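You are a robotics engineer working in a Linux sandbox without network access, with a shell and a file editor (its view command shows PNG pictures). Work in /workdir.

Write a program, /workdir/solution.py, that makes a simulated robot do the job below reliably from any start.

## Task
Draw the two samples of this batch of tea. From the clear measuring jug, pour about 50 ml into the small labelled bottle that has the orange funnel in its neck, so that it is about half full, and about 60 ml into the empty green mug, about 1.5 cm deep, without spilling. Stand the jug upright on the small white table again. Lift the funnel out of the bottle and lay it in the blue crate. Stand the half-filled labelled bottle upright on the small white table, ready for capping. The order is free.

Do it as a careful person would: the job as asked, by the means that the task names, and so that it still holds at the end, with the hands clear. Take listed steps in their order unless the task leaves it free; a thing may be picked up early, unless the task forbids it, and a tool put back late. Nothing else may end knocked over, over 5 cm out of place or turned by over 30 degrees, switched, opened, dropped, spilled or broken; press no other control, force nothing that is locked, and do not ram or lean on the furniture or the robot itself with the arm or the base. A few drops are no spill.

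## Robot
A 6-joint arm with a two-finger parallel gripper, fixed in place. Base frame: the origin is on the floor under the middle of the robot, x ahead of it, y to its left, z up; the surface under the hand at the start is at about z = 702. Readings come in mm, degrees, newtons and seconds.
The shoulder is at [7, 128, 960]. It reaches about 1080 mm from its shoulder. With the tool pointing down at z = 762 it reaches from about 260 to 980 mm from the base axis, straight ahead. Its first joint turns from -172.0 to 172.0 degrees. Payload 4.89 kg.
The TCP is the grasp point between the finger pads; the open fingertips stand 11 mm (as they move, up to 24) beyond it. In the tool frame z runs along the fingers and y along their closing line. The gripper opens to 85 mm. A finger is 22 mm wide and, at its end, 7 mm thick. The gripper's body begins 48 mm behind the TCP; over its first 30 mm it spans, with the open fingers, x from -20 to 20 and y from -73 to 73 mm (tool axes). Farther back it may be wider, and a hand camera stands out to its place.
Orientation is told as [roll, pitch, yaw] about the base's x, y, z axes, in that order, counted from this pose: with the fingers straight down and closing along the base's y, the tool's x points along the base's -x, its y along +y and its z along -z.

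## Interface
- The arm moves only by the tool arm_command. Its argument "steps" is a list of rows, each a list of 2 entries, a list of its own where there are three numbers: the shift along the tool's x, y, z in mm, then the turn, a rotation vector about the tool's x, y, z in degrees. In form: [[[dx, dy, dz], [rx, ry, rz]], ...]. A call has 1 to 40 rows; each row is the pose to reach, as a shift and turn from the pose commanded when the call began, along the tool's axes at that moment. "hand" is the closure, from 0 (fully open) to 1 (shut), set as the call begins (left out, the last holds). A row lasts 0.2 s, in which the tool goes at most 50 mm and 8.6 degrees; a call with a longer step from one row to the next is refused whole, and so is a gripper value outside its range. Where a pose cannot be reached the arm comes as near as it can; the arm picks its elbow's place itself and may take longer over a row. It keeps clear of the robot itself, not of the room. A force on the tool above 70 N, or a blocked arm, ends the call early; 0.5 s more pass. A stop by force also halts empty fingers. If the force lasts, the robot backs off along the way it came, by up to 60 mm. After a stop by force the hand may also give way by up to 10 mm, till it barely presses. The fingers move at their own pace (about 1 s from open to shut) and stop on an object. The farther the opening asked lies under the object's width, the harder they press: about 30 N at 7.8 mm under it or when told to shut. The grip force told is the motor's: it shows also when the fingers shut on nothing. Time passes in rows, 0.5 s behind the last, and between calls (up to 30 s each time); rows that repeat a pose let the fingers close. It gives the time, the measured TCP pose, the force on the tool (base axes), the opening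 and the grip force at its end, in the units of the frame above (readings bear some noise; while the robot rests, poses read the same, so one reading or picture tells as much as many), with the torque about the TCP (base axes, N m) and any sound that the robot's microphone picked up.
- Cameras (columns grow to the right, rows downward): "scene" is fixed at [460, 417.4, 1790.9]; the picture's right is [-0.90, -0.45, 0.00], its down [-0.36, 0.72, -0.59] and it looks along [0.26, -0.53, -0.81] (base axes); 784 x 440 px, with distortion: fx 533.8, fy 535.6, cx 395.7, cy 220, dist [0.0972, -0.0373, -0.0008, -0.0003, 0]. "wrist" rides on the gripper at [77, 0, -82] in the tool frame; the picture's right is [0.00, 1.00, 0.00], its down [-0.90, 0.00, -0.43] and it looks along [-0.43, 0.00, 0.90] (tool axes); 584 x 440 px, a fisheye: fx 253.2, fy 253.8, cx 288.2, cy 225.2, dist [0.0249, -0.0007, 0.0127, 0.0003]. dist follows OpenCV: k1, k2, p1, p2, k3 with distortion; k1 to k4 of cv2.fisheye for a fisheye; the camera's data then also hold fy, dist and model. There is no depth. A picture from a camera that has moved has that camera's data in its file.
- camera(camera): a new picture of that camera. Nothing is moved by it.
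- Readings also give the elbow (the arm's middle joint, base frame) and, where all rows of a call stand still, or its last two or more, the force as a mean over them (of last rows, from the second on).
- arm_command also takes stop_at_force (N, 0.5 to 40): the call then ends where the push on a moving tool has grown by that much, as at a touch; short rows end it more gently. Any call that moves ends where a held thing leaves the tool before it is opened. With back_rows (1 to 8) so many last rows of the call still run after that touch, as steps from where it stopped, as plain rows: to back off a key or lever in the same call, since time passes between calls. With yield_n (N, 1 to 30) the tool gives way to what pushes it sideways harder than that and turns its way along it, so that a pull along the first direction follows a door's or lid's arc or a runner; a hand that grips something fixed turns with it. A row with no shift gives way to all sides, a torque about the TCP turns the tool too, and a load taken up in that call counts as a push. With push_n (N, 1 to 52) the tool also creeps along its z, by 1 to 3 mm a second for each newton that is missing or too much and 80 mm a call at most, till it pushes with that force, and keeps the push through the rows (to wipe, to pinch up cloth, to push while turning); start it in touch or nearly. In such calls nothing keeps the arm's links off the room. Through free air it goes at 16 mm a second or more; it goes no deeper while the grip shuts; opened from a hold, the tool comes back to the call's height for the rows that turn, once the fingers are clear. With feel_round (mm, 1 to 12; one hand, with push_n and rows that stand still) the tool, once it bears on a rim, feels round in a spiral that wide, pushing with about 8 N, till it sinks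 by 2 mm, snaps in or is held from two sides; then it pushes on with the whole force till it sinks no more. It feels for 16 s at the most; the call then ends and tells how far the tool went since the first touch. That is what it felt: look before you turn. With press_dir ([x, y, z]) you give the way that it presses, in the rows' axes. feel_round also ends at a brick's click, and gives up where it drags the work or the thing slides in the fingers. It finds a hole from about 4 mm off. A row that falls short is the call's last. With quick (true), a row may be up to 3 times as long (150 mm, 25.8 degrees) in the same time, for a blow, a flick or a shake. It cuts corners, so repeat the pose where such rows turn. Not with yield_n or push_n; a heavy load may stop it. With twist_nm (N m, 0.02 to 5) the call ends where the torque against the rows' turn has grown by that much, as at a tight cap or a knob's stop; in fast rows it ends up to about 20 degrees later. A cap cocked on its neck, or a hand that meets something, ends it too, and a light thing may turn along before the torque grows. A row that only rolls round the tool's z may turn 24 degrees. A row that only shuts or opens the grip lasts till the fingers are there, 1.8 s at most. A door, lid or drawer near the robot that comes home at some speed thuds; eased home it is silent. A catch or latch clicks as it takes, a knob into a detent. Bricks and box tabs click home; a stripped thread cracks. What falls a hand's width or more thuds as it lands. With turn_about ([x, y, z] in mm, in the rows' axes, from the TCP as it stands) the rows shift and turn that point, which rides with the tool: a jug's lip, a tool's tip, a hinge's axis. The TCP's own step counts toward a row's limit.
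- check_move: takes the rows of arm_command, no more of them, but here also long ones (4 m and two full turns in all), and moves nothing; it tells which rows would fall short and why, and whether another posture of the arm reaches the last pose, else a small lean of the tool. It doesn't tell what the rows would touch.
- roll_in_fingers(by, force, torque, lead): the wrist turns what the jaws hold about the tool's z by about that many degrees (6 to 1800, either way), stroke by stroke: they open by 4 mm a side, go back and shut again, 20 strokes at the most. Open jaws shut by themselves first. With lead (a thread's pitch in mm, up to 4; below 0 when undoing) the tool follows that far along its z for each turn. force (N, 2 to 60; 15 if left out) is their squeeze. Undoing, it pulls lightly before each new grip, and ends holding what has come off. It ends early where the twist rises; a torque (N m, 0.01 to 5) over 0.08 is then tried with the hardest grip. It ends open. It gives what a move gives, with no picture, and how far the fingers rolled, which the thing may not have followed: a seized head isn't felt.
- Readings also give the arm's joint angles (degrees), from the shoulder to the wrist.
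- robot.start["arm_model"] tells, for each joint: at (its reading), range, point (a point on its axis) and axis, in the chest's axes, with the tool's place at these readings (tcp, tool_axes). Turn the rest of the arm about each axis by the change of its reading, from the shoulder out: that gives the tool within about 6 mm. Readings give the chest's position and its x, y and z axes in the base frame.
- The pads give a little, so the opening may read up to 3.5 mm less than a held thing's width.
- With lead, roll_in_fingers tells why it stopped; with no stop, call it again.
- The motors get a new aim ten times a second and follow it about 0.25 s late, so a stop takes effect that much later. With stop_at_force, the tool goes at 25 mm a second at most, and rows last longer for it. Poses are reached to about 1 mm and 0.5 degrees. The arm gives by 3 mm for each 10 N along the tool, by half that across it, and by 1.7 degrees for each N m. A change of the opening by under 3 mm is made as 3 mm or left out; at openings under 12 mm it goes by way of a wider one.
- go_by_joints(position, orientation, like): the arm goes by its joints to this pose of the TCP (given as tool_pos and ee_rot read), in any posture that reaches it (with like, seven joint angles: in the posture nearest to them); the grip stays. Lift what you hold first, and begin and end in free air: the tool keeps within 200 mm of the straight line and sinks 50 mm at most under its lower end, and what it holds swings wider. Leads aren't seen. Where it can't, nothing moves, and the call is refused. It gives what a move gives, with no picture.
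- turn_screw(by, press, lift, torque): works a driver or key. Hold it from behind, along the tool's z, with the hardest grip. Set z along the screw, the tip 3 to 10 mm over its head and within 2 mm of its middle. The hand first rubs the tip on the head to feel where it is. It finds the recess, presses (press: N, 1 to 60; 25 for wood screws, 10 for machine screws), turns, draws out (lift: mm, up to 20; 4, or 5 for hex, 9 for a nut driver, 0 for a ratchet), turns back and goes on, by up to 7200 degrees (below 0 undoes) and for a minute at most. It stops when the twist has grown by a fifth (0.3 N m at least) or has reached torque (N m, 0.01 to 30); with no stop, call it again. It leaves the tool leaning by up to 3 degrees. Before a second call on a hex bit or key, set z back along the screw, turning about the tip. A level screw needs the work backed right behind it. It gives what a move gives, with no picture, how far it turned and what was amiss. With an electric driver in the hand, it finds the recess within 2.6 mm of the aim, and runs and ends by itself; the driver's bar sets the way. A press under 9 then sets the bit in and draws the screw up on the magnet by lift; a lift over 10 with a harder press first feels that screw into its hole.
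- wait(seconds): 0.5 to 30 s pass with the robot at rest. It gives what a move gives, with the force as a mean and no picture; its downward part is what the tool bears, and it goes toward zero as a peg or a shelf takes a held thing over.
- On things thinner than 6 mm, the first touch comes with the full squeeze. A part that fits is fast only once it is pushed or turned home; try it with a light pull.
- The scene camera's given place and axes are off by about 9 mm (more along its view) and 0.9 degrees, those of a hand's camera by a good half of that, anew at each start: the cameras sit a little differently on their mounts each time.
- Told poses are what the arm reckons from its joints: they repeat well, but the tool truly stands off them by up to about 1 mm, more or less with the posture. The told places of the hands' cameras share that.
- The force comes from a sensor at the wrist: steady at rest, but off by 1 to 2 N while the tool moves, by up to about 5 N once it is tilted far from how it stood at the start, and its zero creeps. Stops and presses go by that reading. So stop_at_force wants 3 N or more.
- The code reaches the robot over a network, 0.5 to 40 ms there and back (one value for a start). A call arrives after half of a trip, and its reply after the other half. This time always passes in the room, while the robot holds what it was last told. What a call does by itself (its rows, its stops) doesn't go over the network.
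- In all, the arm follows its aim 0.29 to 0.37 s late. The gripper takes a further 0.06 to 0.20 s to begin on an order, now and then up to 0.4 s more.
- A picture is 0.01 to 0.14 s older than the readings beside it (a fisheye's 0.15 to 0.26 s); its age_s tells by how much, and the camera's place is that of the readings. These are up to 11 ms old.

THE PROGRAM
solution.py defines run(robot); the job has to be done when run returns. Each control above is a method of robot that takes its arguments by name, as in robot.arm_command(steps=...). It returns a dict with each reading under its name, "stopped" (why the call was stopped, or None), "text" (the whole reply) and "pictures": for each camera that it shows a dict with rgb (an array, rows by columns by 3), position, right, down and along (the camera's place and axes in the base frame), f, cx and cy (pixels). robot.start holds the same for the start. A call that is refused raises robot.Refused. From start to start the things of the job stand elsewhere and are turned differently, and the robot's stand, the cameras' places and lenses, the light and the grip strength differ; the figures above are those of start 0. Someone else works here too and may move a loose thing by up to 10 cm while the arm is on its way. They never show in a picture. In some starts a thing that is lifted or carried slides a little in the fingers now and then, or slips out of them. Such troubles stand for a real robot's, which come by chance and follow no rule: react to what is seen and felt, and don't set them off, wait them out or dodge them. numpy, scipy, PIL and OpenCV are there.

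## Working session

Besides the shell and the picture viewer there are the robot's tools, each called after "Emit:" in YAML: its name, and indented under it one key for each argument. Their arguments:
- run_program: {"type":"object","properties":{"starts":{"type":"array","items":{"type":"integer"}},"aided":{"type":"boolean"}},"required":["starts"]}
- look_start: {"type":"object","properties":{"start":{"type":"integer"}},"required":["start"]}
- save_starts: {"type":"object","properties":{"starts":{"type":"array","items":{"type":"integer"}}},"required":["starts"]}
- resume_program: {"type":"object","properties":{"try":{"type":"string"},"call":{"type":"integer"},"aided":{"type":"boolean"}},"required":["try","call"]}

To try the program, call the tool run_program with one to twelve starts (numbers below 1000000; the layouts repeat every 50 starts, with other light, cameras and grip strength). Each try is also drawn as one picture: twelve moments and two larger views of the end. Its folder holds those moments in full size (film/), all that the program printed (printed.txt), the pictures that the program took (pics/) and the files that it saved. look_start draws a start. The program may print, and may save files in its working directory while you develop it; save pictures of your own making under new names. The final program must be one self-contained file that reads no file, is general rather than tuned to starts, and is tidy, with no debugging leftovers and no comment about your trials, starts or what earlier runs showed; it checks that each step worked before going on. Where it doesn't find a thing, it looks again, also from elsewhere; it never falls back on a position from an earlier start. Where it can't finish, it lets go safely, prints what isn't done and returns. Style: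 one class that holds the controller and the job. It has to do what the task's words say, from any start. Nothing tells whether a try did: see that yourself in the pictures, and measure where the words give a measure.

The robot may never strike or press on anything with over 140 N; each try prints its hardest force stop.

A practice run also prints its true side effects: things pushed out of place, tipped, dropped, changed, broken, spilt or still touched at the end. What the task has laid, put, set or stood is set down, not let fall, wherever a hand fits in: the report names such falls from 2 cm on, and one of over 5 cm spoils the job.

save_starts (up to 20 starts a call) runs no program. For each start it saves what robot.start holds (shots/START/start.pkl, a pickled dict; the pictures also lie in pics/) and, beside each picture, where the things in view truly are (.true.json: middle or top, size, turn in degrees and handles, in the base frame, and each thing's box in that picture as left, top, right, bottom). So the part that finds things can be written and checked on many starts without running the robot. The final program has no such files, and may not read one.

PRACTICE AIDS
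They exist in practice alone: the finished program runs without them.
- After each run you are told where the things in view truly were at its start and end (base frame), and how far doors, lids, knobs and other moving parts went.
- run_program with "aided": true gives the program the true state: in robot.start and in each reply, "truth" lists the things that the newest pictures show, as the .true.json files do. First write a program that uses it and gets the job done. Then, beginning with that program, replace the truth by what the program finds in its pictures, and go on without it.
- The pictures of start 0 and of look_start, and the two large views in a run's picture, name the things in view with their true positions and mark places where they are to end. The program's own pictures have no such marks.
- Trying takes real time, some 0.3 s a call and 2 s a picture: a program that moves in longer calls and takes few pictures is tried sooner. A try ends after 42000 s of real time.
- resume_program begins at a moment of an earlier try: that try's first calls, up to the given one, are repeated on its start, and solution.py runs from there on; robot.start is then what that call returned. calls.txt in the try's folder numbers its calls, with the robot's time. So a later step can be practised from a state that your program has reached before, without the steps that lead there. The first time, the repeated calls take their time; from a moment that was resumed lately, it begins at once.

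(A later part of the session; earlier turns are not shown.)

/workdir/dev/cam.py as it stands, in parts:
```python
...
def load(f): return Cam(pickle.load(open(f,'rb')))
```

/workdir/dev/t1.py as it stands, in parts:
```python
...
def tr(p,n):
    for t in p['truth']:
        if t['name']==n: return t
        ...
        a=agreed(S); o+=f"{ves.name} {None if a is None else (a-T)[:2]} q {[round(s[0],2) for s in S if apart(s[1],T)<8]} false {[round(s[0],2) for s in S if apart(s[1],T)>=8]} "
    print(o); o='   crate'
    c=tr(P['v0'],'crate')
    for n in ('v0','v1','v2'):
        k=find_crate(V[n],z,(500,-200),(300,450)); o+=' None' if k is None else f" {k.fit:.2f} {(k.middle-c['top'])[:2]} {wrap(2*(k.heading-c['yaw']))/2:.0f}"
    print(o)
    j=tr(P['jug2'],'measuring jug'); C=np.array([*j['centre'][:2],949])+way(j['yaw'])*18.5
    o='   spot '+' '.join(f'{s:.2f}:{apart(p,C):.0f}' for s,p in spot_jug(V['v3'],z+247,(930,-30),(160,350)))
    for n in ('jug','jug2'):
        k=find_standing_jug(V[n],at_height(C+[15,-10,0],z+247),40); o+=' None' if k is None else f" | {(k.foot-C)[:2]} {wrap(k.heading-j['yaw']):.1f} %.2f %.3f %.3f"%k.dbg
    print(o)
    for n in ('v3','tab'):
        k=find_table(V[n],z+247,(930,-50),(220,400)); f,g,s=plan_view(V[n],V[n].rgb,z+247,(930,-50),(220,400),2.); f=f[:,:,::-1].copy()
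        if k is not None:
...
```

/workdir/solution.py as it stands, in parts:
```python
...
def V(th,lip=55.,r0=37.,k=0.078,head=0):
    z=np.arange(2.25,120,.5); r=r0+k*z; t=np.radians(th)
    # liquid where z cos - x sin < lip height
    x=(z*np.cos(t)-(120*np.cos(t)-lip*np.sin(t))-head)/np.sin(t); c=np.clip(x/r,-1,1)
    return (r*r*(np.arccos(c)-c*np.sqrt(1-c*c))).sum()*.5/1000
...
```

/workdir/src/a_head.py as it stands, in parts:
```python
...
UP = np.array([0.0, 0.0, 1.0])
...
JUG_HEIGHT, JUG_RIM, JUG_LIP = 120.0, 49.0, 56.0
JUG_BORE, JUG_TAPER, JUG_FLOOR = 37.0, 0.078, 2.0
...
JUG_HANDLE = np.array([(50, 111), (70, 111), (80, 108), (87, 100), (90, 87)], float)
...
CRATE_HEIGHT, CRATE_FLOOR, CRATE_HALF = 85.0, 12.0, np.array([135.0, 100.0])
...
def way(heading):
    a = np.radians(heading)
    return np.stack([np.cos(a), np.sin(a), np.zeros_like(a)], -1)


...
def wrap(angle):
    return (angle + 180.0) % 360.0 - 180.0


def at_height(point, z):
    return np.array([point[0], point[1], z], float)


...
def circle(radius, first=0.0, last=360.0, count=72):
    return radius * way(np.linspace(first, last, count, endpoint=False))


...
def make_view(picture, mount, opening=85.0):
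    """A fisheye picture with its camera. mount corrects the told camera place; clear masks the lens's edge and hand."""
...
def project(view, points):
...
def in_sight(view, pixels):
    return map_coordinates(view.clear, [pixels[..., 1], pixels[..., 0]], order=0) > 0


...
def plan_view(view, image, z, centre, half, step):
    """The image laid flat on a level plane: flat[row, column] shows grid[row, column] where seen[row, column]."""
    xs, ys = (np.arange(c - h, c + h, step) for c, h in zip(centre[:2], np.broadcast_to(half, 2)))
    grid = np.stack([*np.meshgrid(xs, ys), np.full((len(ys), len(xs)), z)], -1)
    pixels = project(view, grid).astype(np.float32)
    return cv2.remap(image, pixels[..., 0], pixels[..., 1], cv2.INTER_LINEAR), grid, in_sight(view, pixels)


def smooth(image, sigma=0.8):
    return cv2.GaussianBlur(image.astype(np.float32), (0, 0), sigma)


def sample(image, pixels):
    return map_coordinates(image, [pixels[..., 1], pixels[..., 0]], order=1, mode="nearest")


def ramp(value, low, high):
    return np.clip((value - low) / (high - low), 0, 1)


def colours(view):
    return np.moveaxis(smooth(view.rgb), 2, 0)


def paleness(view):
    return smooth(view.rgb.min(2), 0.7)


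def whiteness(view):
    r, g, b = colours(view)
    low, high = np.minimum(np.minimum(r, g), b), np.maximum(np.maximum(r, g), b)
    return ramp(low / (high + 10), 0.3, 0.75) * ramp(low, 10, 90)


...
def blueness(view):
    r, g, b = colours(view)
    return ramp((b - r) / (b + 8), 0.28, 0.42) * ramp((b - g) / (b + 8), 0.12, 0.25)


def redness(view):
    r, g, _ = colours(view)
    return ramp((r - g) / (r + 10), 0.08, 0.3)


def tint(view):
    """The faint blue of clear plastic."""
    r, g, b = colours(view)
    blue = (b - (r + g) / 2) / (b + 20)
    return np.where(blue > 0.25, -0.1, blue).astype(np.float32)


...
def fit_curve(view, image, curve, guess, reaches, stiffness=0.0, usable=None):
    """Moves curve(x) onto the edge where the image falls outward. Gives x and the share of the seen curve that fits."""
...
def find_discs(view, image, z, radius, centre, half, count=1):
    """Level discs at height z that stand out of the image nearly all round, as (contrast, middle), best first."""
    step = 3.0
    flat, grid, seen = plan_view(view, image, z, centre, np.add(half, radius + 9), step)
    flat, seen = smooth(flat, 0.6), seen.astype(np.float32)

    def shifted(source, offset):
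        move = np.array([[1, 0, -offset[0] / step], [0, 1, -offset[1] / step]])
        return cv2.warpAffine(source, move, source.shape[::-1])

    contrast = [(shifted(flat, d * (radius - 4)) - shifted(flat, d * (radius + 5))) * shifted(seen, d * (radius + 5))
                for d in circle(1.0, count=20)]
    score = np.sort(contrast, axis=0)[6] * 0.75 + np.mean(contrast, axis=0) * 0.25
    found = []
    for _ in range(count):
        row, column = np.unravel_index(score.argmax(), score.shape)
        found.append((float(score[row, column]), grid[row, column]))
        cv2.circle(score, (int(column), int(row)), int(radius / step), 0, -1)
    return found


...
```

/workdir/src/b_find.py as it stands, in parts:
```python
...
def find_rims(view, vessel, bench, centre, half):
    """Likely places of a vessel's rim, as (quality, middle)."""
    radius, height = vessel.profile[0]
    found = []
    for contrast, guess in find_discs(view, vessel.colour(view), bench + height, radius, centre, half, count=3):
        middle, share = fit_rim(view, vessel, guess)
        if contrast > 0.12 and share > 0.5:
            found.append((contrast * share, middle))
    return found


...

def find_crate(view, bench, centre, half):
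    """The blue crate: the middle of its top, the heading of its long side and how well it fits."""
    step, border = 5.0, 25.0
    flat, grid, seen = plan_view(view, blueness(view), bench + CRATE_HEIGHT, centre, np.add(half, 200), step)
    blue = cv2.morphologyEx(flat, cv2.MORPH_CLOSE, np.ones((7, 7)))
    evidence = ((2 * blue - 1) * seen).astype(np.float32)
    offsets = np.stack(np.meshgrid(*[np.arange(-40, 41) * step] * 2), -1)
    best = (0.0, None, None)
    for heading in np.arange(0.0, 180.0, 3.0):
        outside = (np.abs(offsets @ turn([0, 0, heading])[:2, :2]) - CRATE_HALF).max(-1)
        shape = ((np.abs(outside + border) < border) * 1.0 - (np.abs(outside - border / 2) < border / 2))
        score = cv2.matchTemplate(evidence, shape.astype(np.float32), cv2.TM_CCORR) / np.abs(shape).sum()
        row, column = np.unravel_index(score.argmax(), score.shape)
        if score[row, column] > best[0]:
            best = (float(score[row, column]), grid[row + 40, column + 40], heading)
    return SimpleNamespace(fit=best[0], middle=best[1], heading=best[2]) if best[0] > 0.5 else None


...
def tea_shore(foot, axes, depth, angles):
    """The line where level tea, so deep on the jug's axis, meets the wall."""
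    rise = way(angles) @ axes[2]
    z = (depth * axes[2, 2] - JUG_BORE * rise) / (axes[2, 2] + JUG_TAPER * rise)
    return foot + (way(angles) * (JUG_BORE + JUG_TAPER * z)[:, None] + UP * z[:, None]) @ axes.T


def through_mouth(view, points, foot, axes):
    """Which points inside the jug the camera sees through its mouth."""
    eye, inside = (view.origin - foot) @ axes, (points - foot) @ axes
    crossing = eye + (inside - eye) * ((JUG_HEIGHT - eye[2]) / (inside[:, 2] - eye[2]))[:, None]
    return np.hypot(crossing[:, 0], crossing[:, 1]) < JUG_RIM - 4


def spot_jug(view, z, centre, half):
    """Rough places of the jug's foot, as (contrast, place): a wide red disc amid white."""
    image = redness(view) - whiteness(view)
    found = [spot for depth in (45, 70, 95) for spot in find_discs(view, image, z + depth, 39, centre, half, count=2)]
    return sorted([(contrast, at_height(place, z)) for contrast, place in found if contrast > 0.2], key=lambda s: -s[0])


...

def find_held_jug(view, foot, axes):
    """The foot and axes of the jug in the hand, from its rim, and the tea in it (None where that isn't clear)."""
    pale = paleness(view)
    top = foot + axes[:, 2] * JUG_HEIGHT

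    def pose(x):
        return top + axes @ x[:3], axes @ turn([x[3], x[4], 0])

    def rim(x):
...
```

View /workdir/pics/a.png

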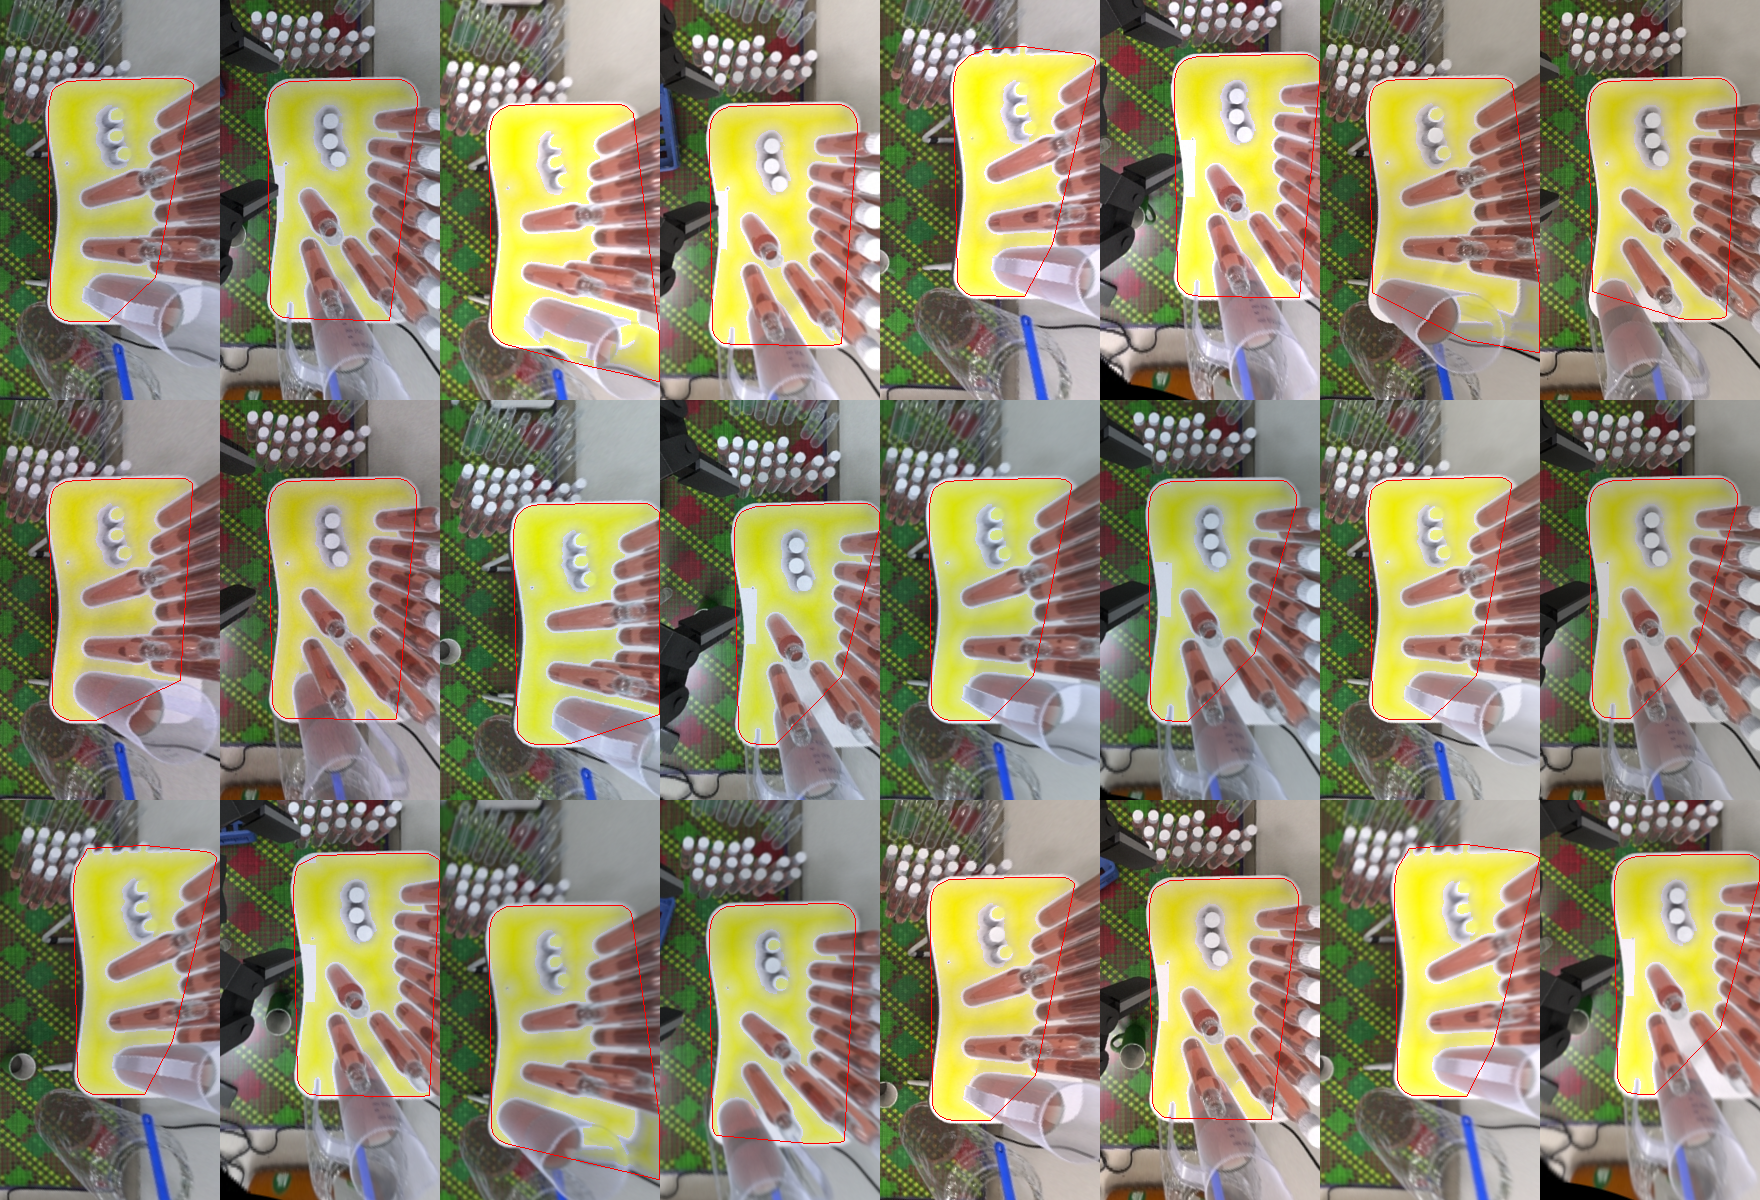

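```bash
cd /workdir && cat > dev/t7.py <<'EOF'
import sys,pickle,glob,time
exec(open('/workdir/src/a_head.py').read()+open('/workdir/src/b_find.py').read())
L=lambda f:pickle.load(open(f,'rb'))
M=L('/workdir/dev/mounts.pkl'); a=[];b=[]
for s in ('36','7','17','1038','27','11'):
    d='/workdir/runs/012_start'+s; v=make_view(L(f'{d}/v1.pkl'),M[d])
    a.append(v.rgb[:400,60:460,::-1]); m=(blueness(v)*255).astype(np.uint8); m=np.dstack([m,m,m]); m[v.clear==0,2]=100; b.append(m[:400,60:460])
cv2.imwrite('/workdir/pics/a.png',cv2.resize(np.vstack([np.hstack(a),np.hstack(b)]),None,fx=.75,fy=.75))
EOF
python3 dev/t7.py
```

```text
(no output)
```

View /workdir/pics/a.png

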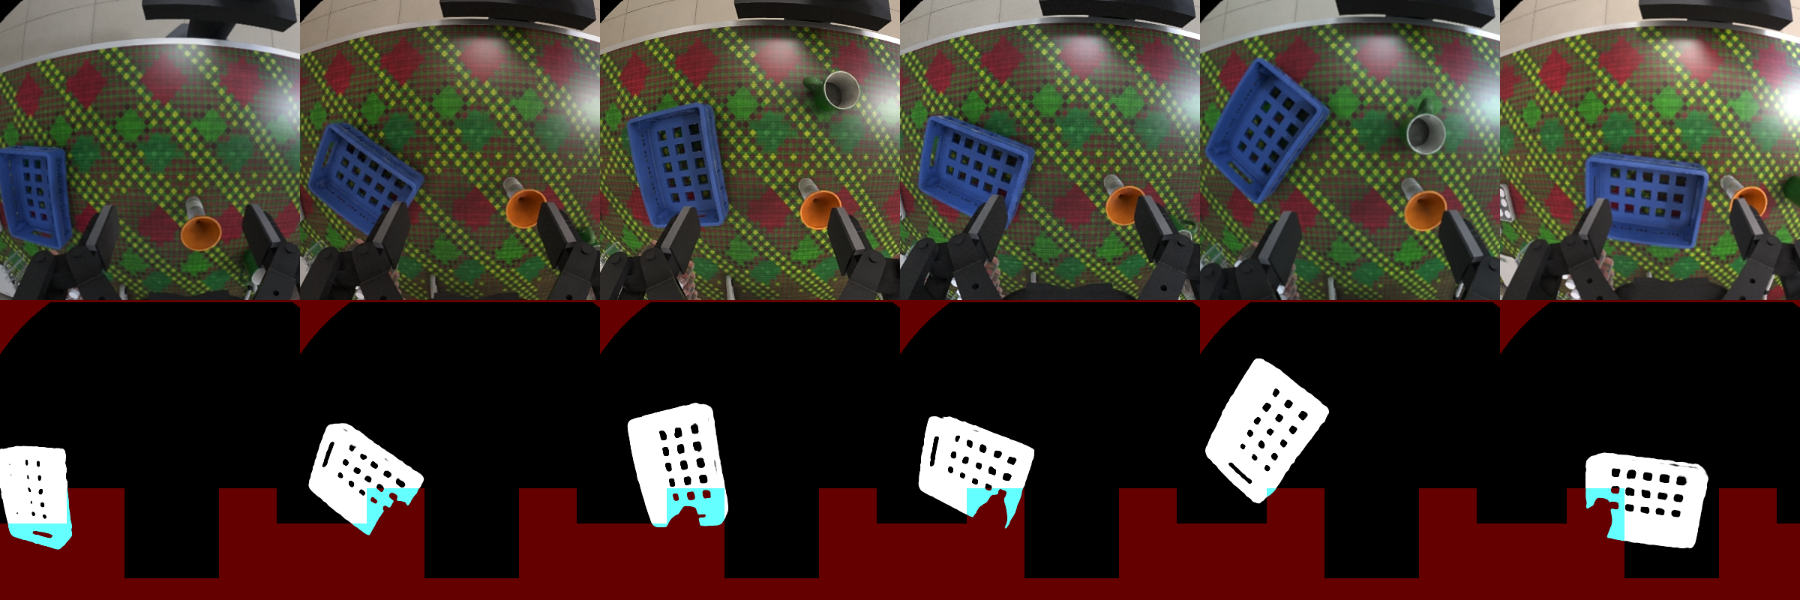

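```bash
cd /workdir && python3 - <<'EOF'
s=open('src/a_head.py').read()
s=s.replace('''def whiteness(view):
    r, g, b = colours(view)
    low, high = np.minimum(np.minimum(r, g), b), np.maximum(np.maximum(r, g), b)
    return ramp(low / (high + 10), 0.3, 0.75) * ramp(low, 10, 90)
''','''def whiteness(view):
    low, high = paleness(view), smooth(view.rgb.max(2), 0.7)
    return low / (high + 10) + 0.5 * np.log(low + 15)
''')
s=s.replace('''    contrast = [(shifted(flat, d * (radius - 4)) - shifted(flat, d * (radius + 5))) * shifted(seen, d * (radius + 5))
                for d in circle(1.0, count=20)]
    score = np.sort(contrast, axis=0)[6] * 0.75 + np.mean(contrast, axis=0) * 0.25
''','''    contrast = [(shifted(flat, d * (radius - 3)) - shifted(flat, d * (radius + 6))) * shifted(seen, d * (radius + 6))
                for d in circle(1.0, count=20)]
    score = np.sort(contrast, axis=0)[6] * 0.75 + np.clip(contrast, -0.5, 0.5).mean(0) * 0.25
''')
open('src/a_head.py','w').write(s)
s=open('src/b_find.py').read()
s=s.replace('''def find_crate(view, bench, centre, half):
    """The blue crate: the middle of its top, the heading of its long side and how well it fits."""
    step, border = 5.0, 25.0
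    flat, grid, seen = plan_view(view, blueness(view), bench + CRATE_HEIGHT, centre, np.add(half, 200), step)
    blue = cv2.morphologyEx(flat, cv2.MORPH_CLOSE, np.ones((7, 7)))
    evidence = ((2 * blue - 1) * seen).astype(np.float32)
''','''def find_crate(views, bench, centre, half):
    """The blue crate: the middle of its top and the heading of its long side."""
    step, border, blue = 5.0, 25.0, 2.0
    for view in views:
        flat, grid, seen = plan_view(view, blueness(view), bench + CRATE_HEIGHT, centre, np.add(half, 200), step)
        blue = np.minimum(blue, np.where(seen, cv2.morphologyEx(flat, cv2.MORPH_CLOSE, np.ones((7, 7))), 2.0))
    evidence = np.where(blue < 2, 2 * blue - 1, 0).astype(np.float32)
''')
a=s.index('def spot_jug'); b=s.index('def find_held_jug')
s=s[:a]+'''def find_tea(view, centre, half):
    """The foot of the standing jug, from the round edge of the tea in it. centre lies on the table's top."""
    dark, level = -paleness(view), np.eye(3)
    image = 0.5 * redness(view) - np.log(15 - dark)
    best = (0.7, None)
    for depth in (30, 55, 80, 105):
        for _, guess in find_discs(view, image, centre[2] + depth, JUG_BORE + JUG_TAPER * depth, centre, half, count=2):
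            x, share = fit_curve(
                view, dark, lambda x: tea_shore(at_height(x, centre[2]), level, x[2], np.arange(0.0, 360.0, 4.0)),
                [guess[0], guess[1], depth], (8, 4, 2),
                usable=lambda points: in_sight(view, project(view, points))
                & through_mouth(view, points, at_height(points.mean(0), centre[2]), level))
            if share > best[0] and 10 < x[2] < JUG_HEIGHT - 5:
                shore = tea_shore(at_height(x, centre[2]), level, x[2], np.arange(0.0, 360.0, 10.0))
                inner = project(view, shore * 0.6 + shore.mean(0) * 0.4)
                if np.percentile(sample(redness(view), inner), 30) > 0.2:
                    best = (share, at_height(x, centre[2]))
    return best[1]


def find_spout(view, foot):
    """The heading of the standing jug's spout, from the strip of the handle opposite it."""
    image, pale, headings = tint(view), paleness(view), np.arange(0.0, 360.0, 0.5)
    out = np.linspace(58, 86, 12)
    strip = foot - way(headings)[:, None] * out[:, None] + UP * np.interp(out, *JUG_HANDLE.T)[:, None]
    around = project(view, strip)
    brightness = sample(pale, around)
    table = np.median(sample(image, around)[brightness >= np.percentile(brightness, 70)])

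    def tone(side):
        return np.maximum(sample(image, project(view, strip + way(headings + 90)[:, None] * side)), table)

    score = np.minimum(tone(9) - tone(15), tone(-9) - tone(-15)).clip(-0.01, 0.015).mean(1)
    off = wrap(headings - headings[score.argmax()])
    DBG.append((round(score.max(), 4), round(score[np.abs(off) > 15].max(), 4)))
    if score.max() < max(0.004, 1.3 * score[np.abs(off) > 15].max()):
        return None
    peak = np.maximum(score - 0.6 * score.max(), 0) * (np.abs(off) < 8)
    return headings[score.argmax()] + np.average(off, weights=peak)


DBG = []


'''+s[b:]
s=s.replace('''        if contrast > 0.12 and share > 0.5:
            found.append((contrast * share, middle))''','''        if contrast > 0.12 and share > 0.5:
            found.append((min(contrast, 0.6) * share, middle))''')
open('src/b_find.py','w').write(s)
s=open('dev/t1.py').read()
a=s.index("    print(o); o='   crate'"); 
s=s[:a]+'''    c=tr(P['v0'],'crate')
    k=find_crate([V[n] for n in ('v0','v1','v2')],z,(500,-200),(300,450)); o+=' None' if k is None else f" crate {k.fit:.2f} {(k.middle-c['top'])[:2]} {wrap(2*(k.heading-c['yaw']))/2:.0f}"
    print(o)
    j=tr(P['jug2'],'measuring jug'); C=np.array([*j['centre'][:2],949])+way(j['yaw'])*15.5
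    o='   '
    for n in ('jug','jug2','tab'):
        t=time.time(); k=find_tea(V[n],at_height([930,-30],z+247),(160,350))
        if k is None: o+=' | None'; continue
        h=find_spout(V[n],k); o+=f" | {(k-C)[:2]} {None if h is None else round(wrap(h-j['yaw']),1)} %.3f %.3f"%DBG[-1]
    print(o,round(time.time()-t,1))
'''
open('dev/t1.py','w').write(s)
EOF
python3 dev/t1.py
```

```text
rt1038 [ 0.9 10.2 -1.3  0.2 -0.3 -0.2] 702.0 1.4
   mug [1.1 1.2] q [0.6, 0.6, 0.6] false [] funnel [ 1.1 -0.9] q [0.57, 0.59, 0.58] false []  crate 0.86 [ 2. 10.] 1
    | [-3.7 -0.2] 0.2 0.015 0.002 | [-4.6 -0.3] 0.0 0.015 0.002 | None 0.2
tart11 [  1.5   0.4 -11.7  -0.4   0.1  -0.1] 702.1 1.4
   mug [-0.2  1.6] q [0.59, 0.54] false [] funnel [0.3 0.1] q [0.6, 0.58, 0.57] false []  crate 0.93 [-1. -1.] 2
    | [ 0.3 -0.2] None 0.002 0.001 | [ 0.3 -0.3] -0.1 0.015 0.002 | None 0.2
tart15 [ 1.3  0.6 -4.8  0.3  0.1  0.2] 702.0 1.2
   mug [0.9 3.3] q [0.45, 0.6, 0.58] false [] funnel [0.3 1.7] q [0.58, 0.6] false []  crate 0.92 [2. 3.] 1
    | [-0.4  0.2] None 0.003 0.002 | [-0.6  0.1] 0.7 0.004 0.002 | None 0.2
tart17 [ 3.3 -1.  -0.8 -0.   0.9  0. ] 702.0 1.4
   mug [-0.8 -1.7] q [0.6, 0.2, 0.55] false [] funnel [-0.1 -0.9] q [0.6, 0.6, 0.58] false []  crate 0.85 [0. 9.] -1
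    | [-1. -1.] 0.9 0.015 0.002 | [-1.9 -0.8] 1.1 0.015 0.001 | None 0.2
tart25 [ 5.8 -1.3  3.6 -0.   0.2  0.3] 703.5 1.2
   mug [1.9 2. ] q [0.1, 0.27] false [] funnel [1.1 0.2] q [0.58, 0.6, 0.6] false []  crate 0.94 [1. 1.] 0
    | [-1.1 -0.1] 0.1 0.015 0.001 | [-1.2 -0.1] 0.0 0.015 0.001 | None 0.2
tart26 [ 1.5 -1.   3.4  0.1  0.4  0.5] 701.5 1.4
   mug [-0.4  0.9] q [0.6, 0.6] false [] funnel [ 0.2 -0.2] q [0.48, 0.59, 0.58] false []  crate 0.94 [-3.  0.] -1
    | [ 0.3 -0.7] -0.3 0.015 0.002 | [-0.1 -0.4] 0.4 0.009 0.002 | None 0.2
tart27 [ 0.  -1.5  8.8  0.1  0.7  0.3] 701.9 1.1
   mug [-0.9 -0.4] q [0.43, 0.5, 0.39] false [] funnel [-0.1 -0.6] q [0.55, 0.59, 0.6] false []  crate 0.85 [2. 1.] -1
    | [-0.5 -0.9] 0.0 0.015 0.002 | [-0.9 -1. ] 0.1 0.015 0.002 | None 0.1
tart33 [ 2.9  1.7  5.1 -0.1 -0.   0.1] 702.0 1.2
   mug None q [0.54] false [] funnel [ 0.6 -0.6] q [0.58, 0.58, 0.58] false []  crate 0.94 [0. 4.] 0
    | [-0.2 -1.4] -0.1 0.015 0.002 | [-0.4 -1.4] -0.3 0.015 0.002 | None 0.2
tart36 [-5.5 -0.4 -6.3  0.2 -0.2  0.3] 702.1 1.3
   mug [ 2.5 -0.5] q [0.6, 0.58] false [] funnel [ 1.  -0.1] q [0.12, 0.58, 0.59] false []  crate 0.72 [-14.   5.] -1
    | [-0.  -1.8] 0.1 0.015 0.003 | [-0.2 -1.9] -0.0 0.015 0.002 | None 0.1
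start5 [ 0.7 -1.9  3.2  0.2  0.  -0.2] 701.9 1.2
   mug None q [0.19] false [] funnel [-0.4 -0.3] q [0.6, 0.59, 0.58] false []  crate 0.90 [-4.  2.] -1
    | [-0.5 -1.2] 0.6 0.015 0.003 | [-0.2 -1.3] 0.4 0.015 0.002 | None 0.2
start7 [-1.3  1.5 -1.2 -0.2  0.2 -0.3] 701.8 1.4
   mug [ 1.3 -0.1] q [0.47, 0.55, 0.59] false [] funnel [ 1.1 -1.2] q [0.59, 0.59] false []  crate 0.77 [-1.  8.] -2
    | [ 0.9 -1.2] -0.3 0.015 0.003 | [ 0.3 -1.4] -0.1 0.015 0.002 | None 0.2
start8 [ 2.4 -2.3 -3.8 -0.3  0.4 -0.4] 702.0 1.2
   mug [1.  1.1] q [0.13, 0.59, 0.54] false [] funnel [1.8 0.5] q [0.58, 0.57, 0.59] false []  crate 0.94 [7. 2.] -1
    | [0.2 0. ] -0.1 0.015 0.003 | [ 0.2 -0.1] -0.5 0.015 0.002 | None 0.2
```

```bash
cd /workdir && cat > dev/t7.py <<'EOF'
import sys,pickle,glob,time
exec(open('/workdir/src/a_head.py').read()+open('/workdir/src/b_find.py').read())
L=lambda f:pickle.load(open(f,'rb'))
M=L('/workdir/dev/mounts.pkl'); a=[];b=[];c=[]
for s,n in (('11','jug'),('11','jug2'),('15','jug'),('15','jug2'),('26','jug2')):
    d='/workdir/runs/012_start'+s; v=make_view(L(f'{d}/{n}.pkl'),M[d]); k=find_tea(v,at_height([930,-30],949),(160,350))
    f,g,_=plan_view(v,v.rgb,949+108,k,110,.6); a.append(np.clip((f[:360,:360,::-1]-205.)*5,0,255).astype(np.uint8))
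    f,g,_=plan_view(v,tint(v),949+108,k,110,.6); m=np.clip(f[:360,:360]*2500+50,0,255).astype(np.uint8); b.append(np.dstack([m]*3))
cv2.imwrite('/workdir/pics/a.png',np.vstack([np.hstack(a),np.hstack(b)]))
EOF
python3 dev/t7.py
```

```text
(no output)
```

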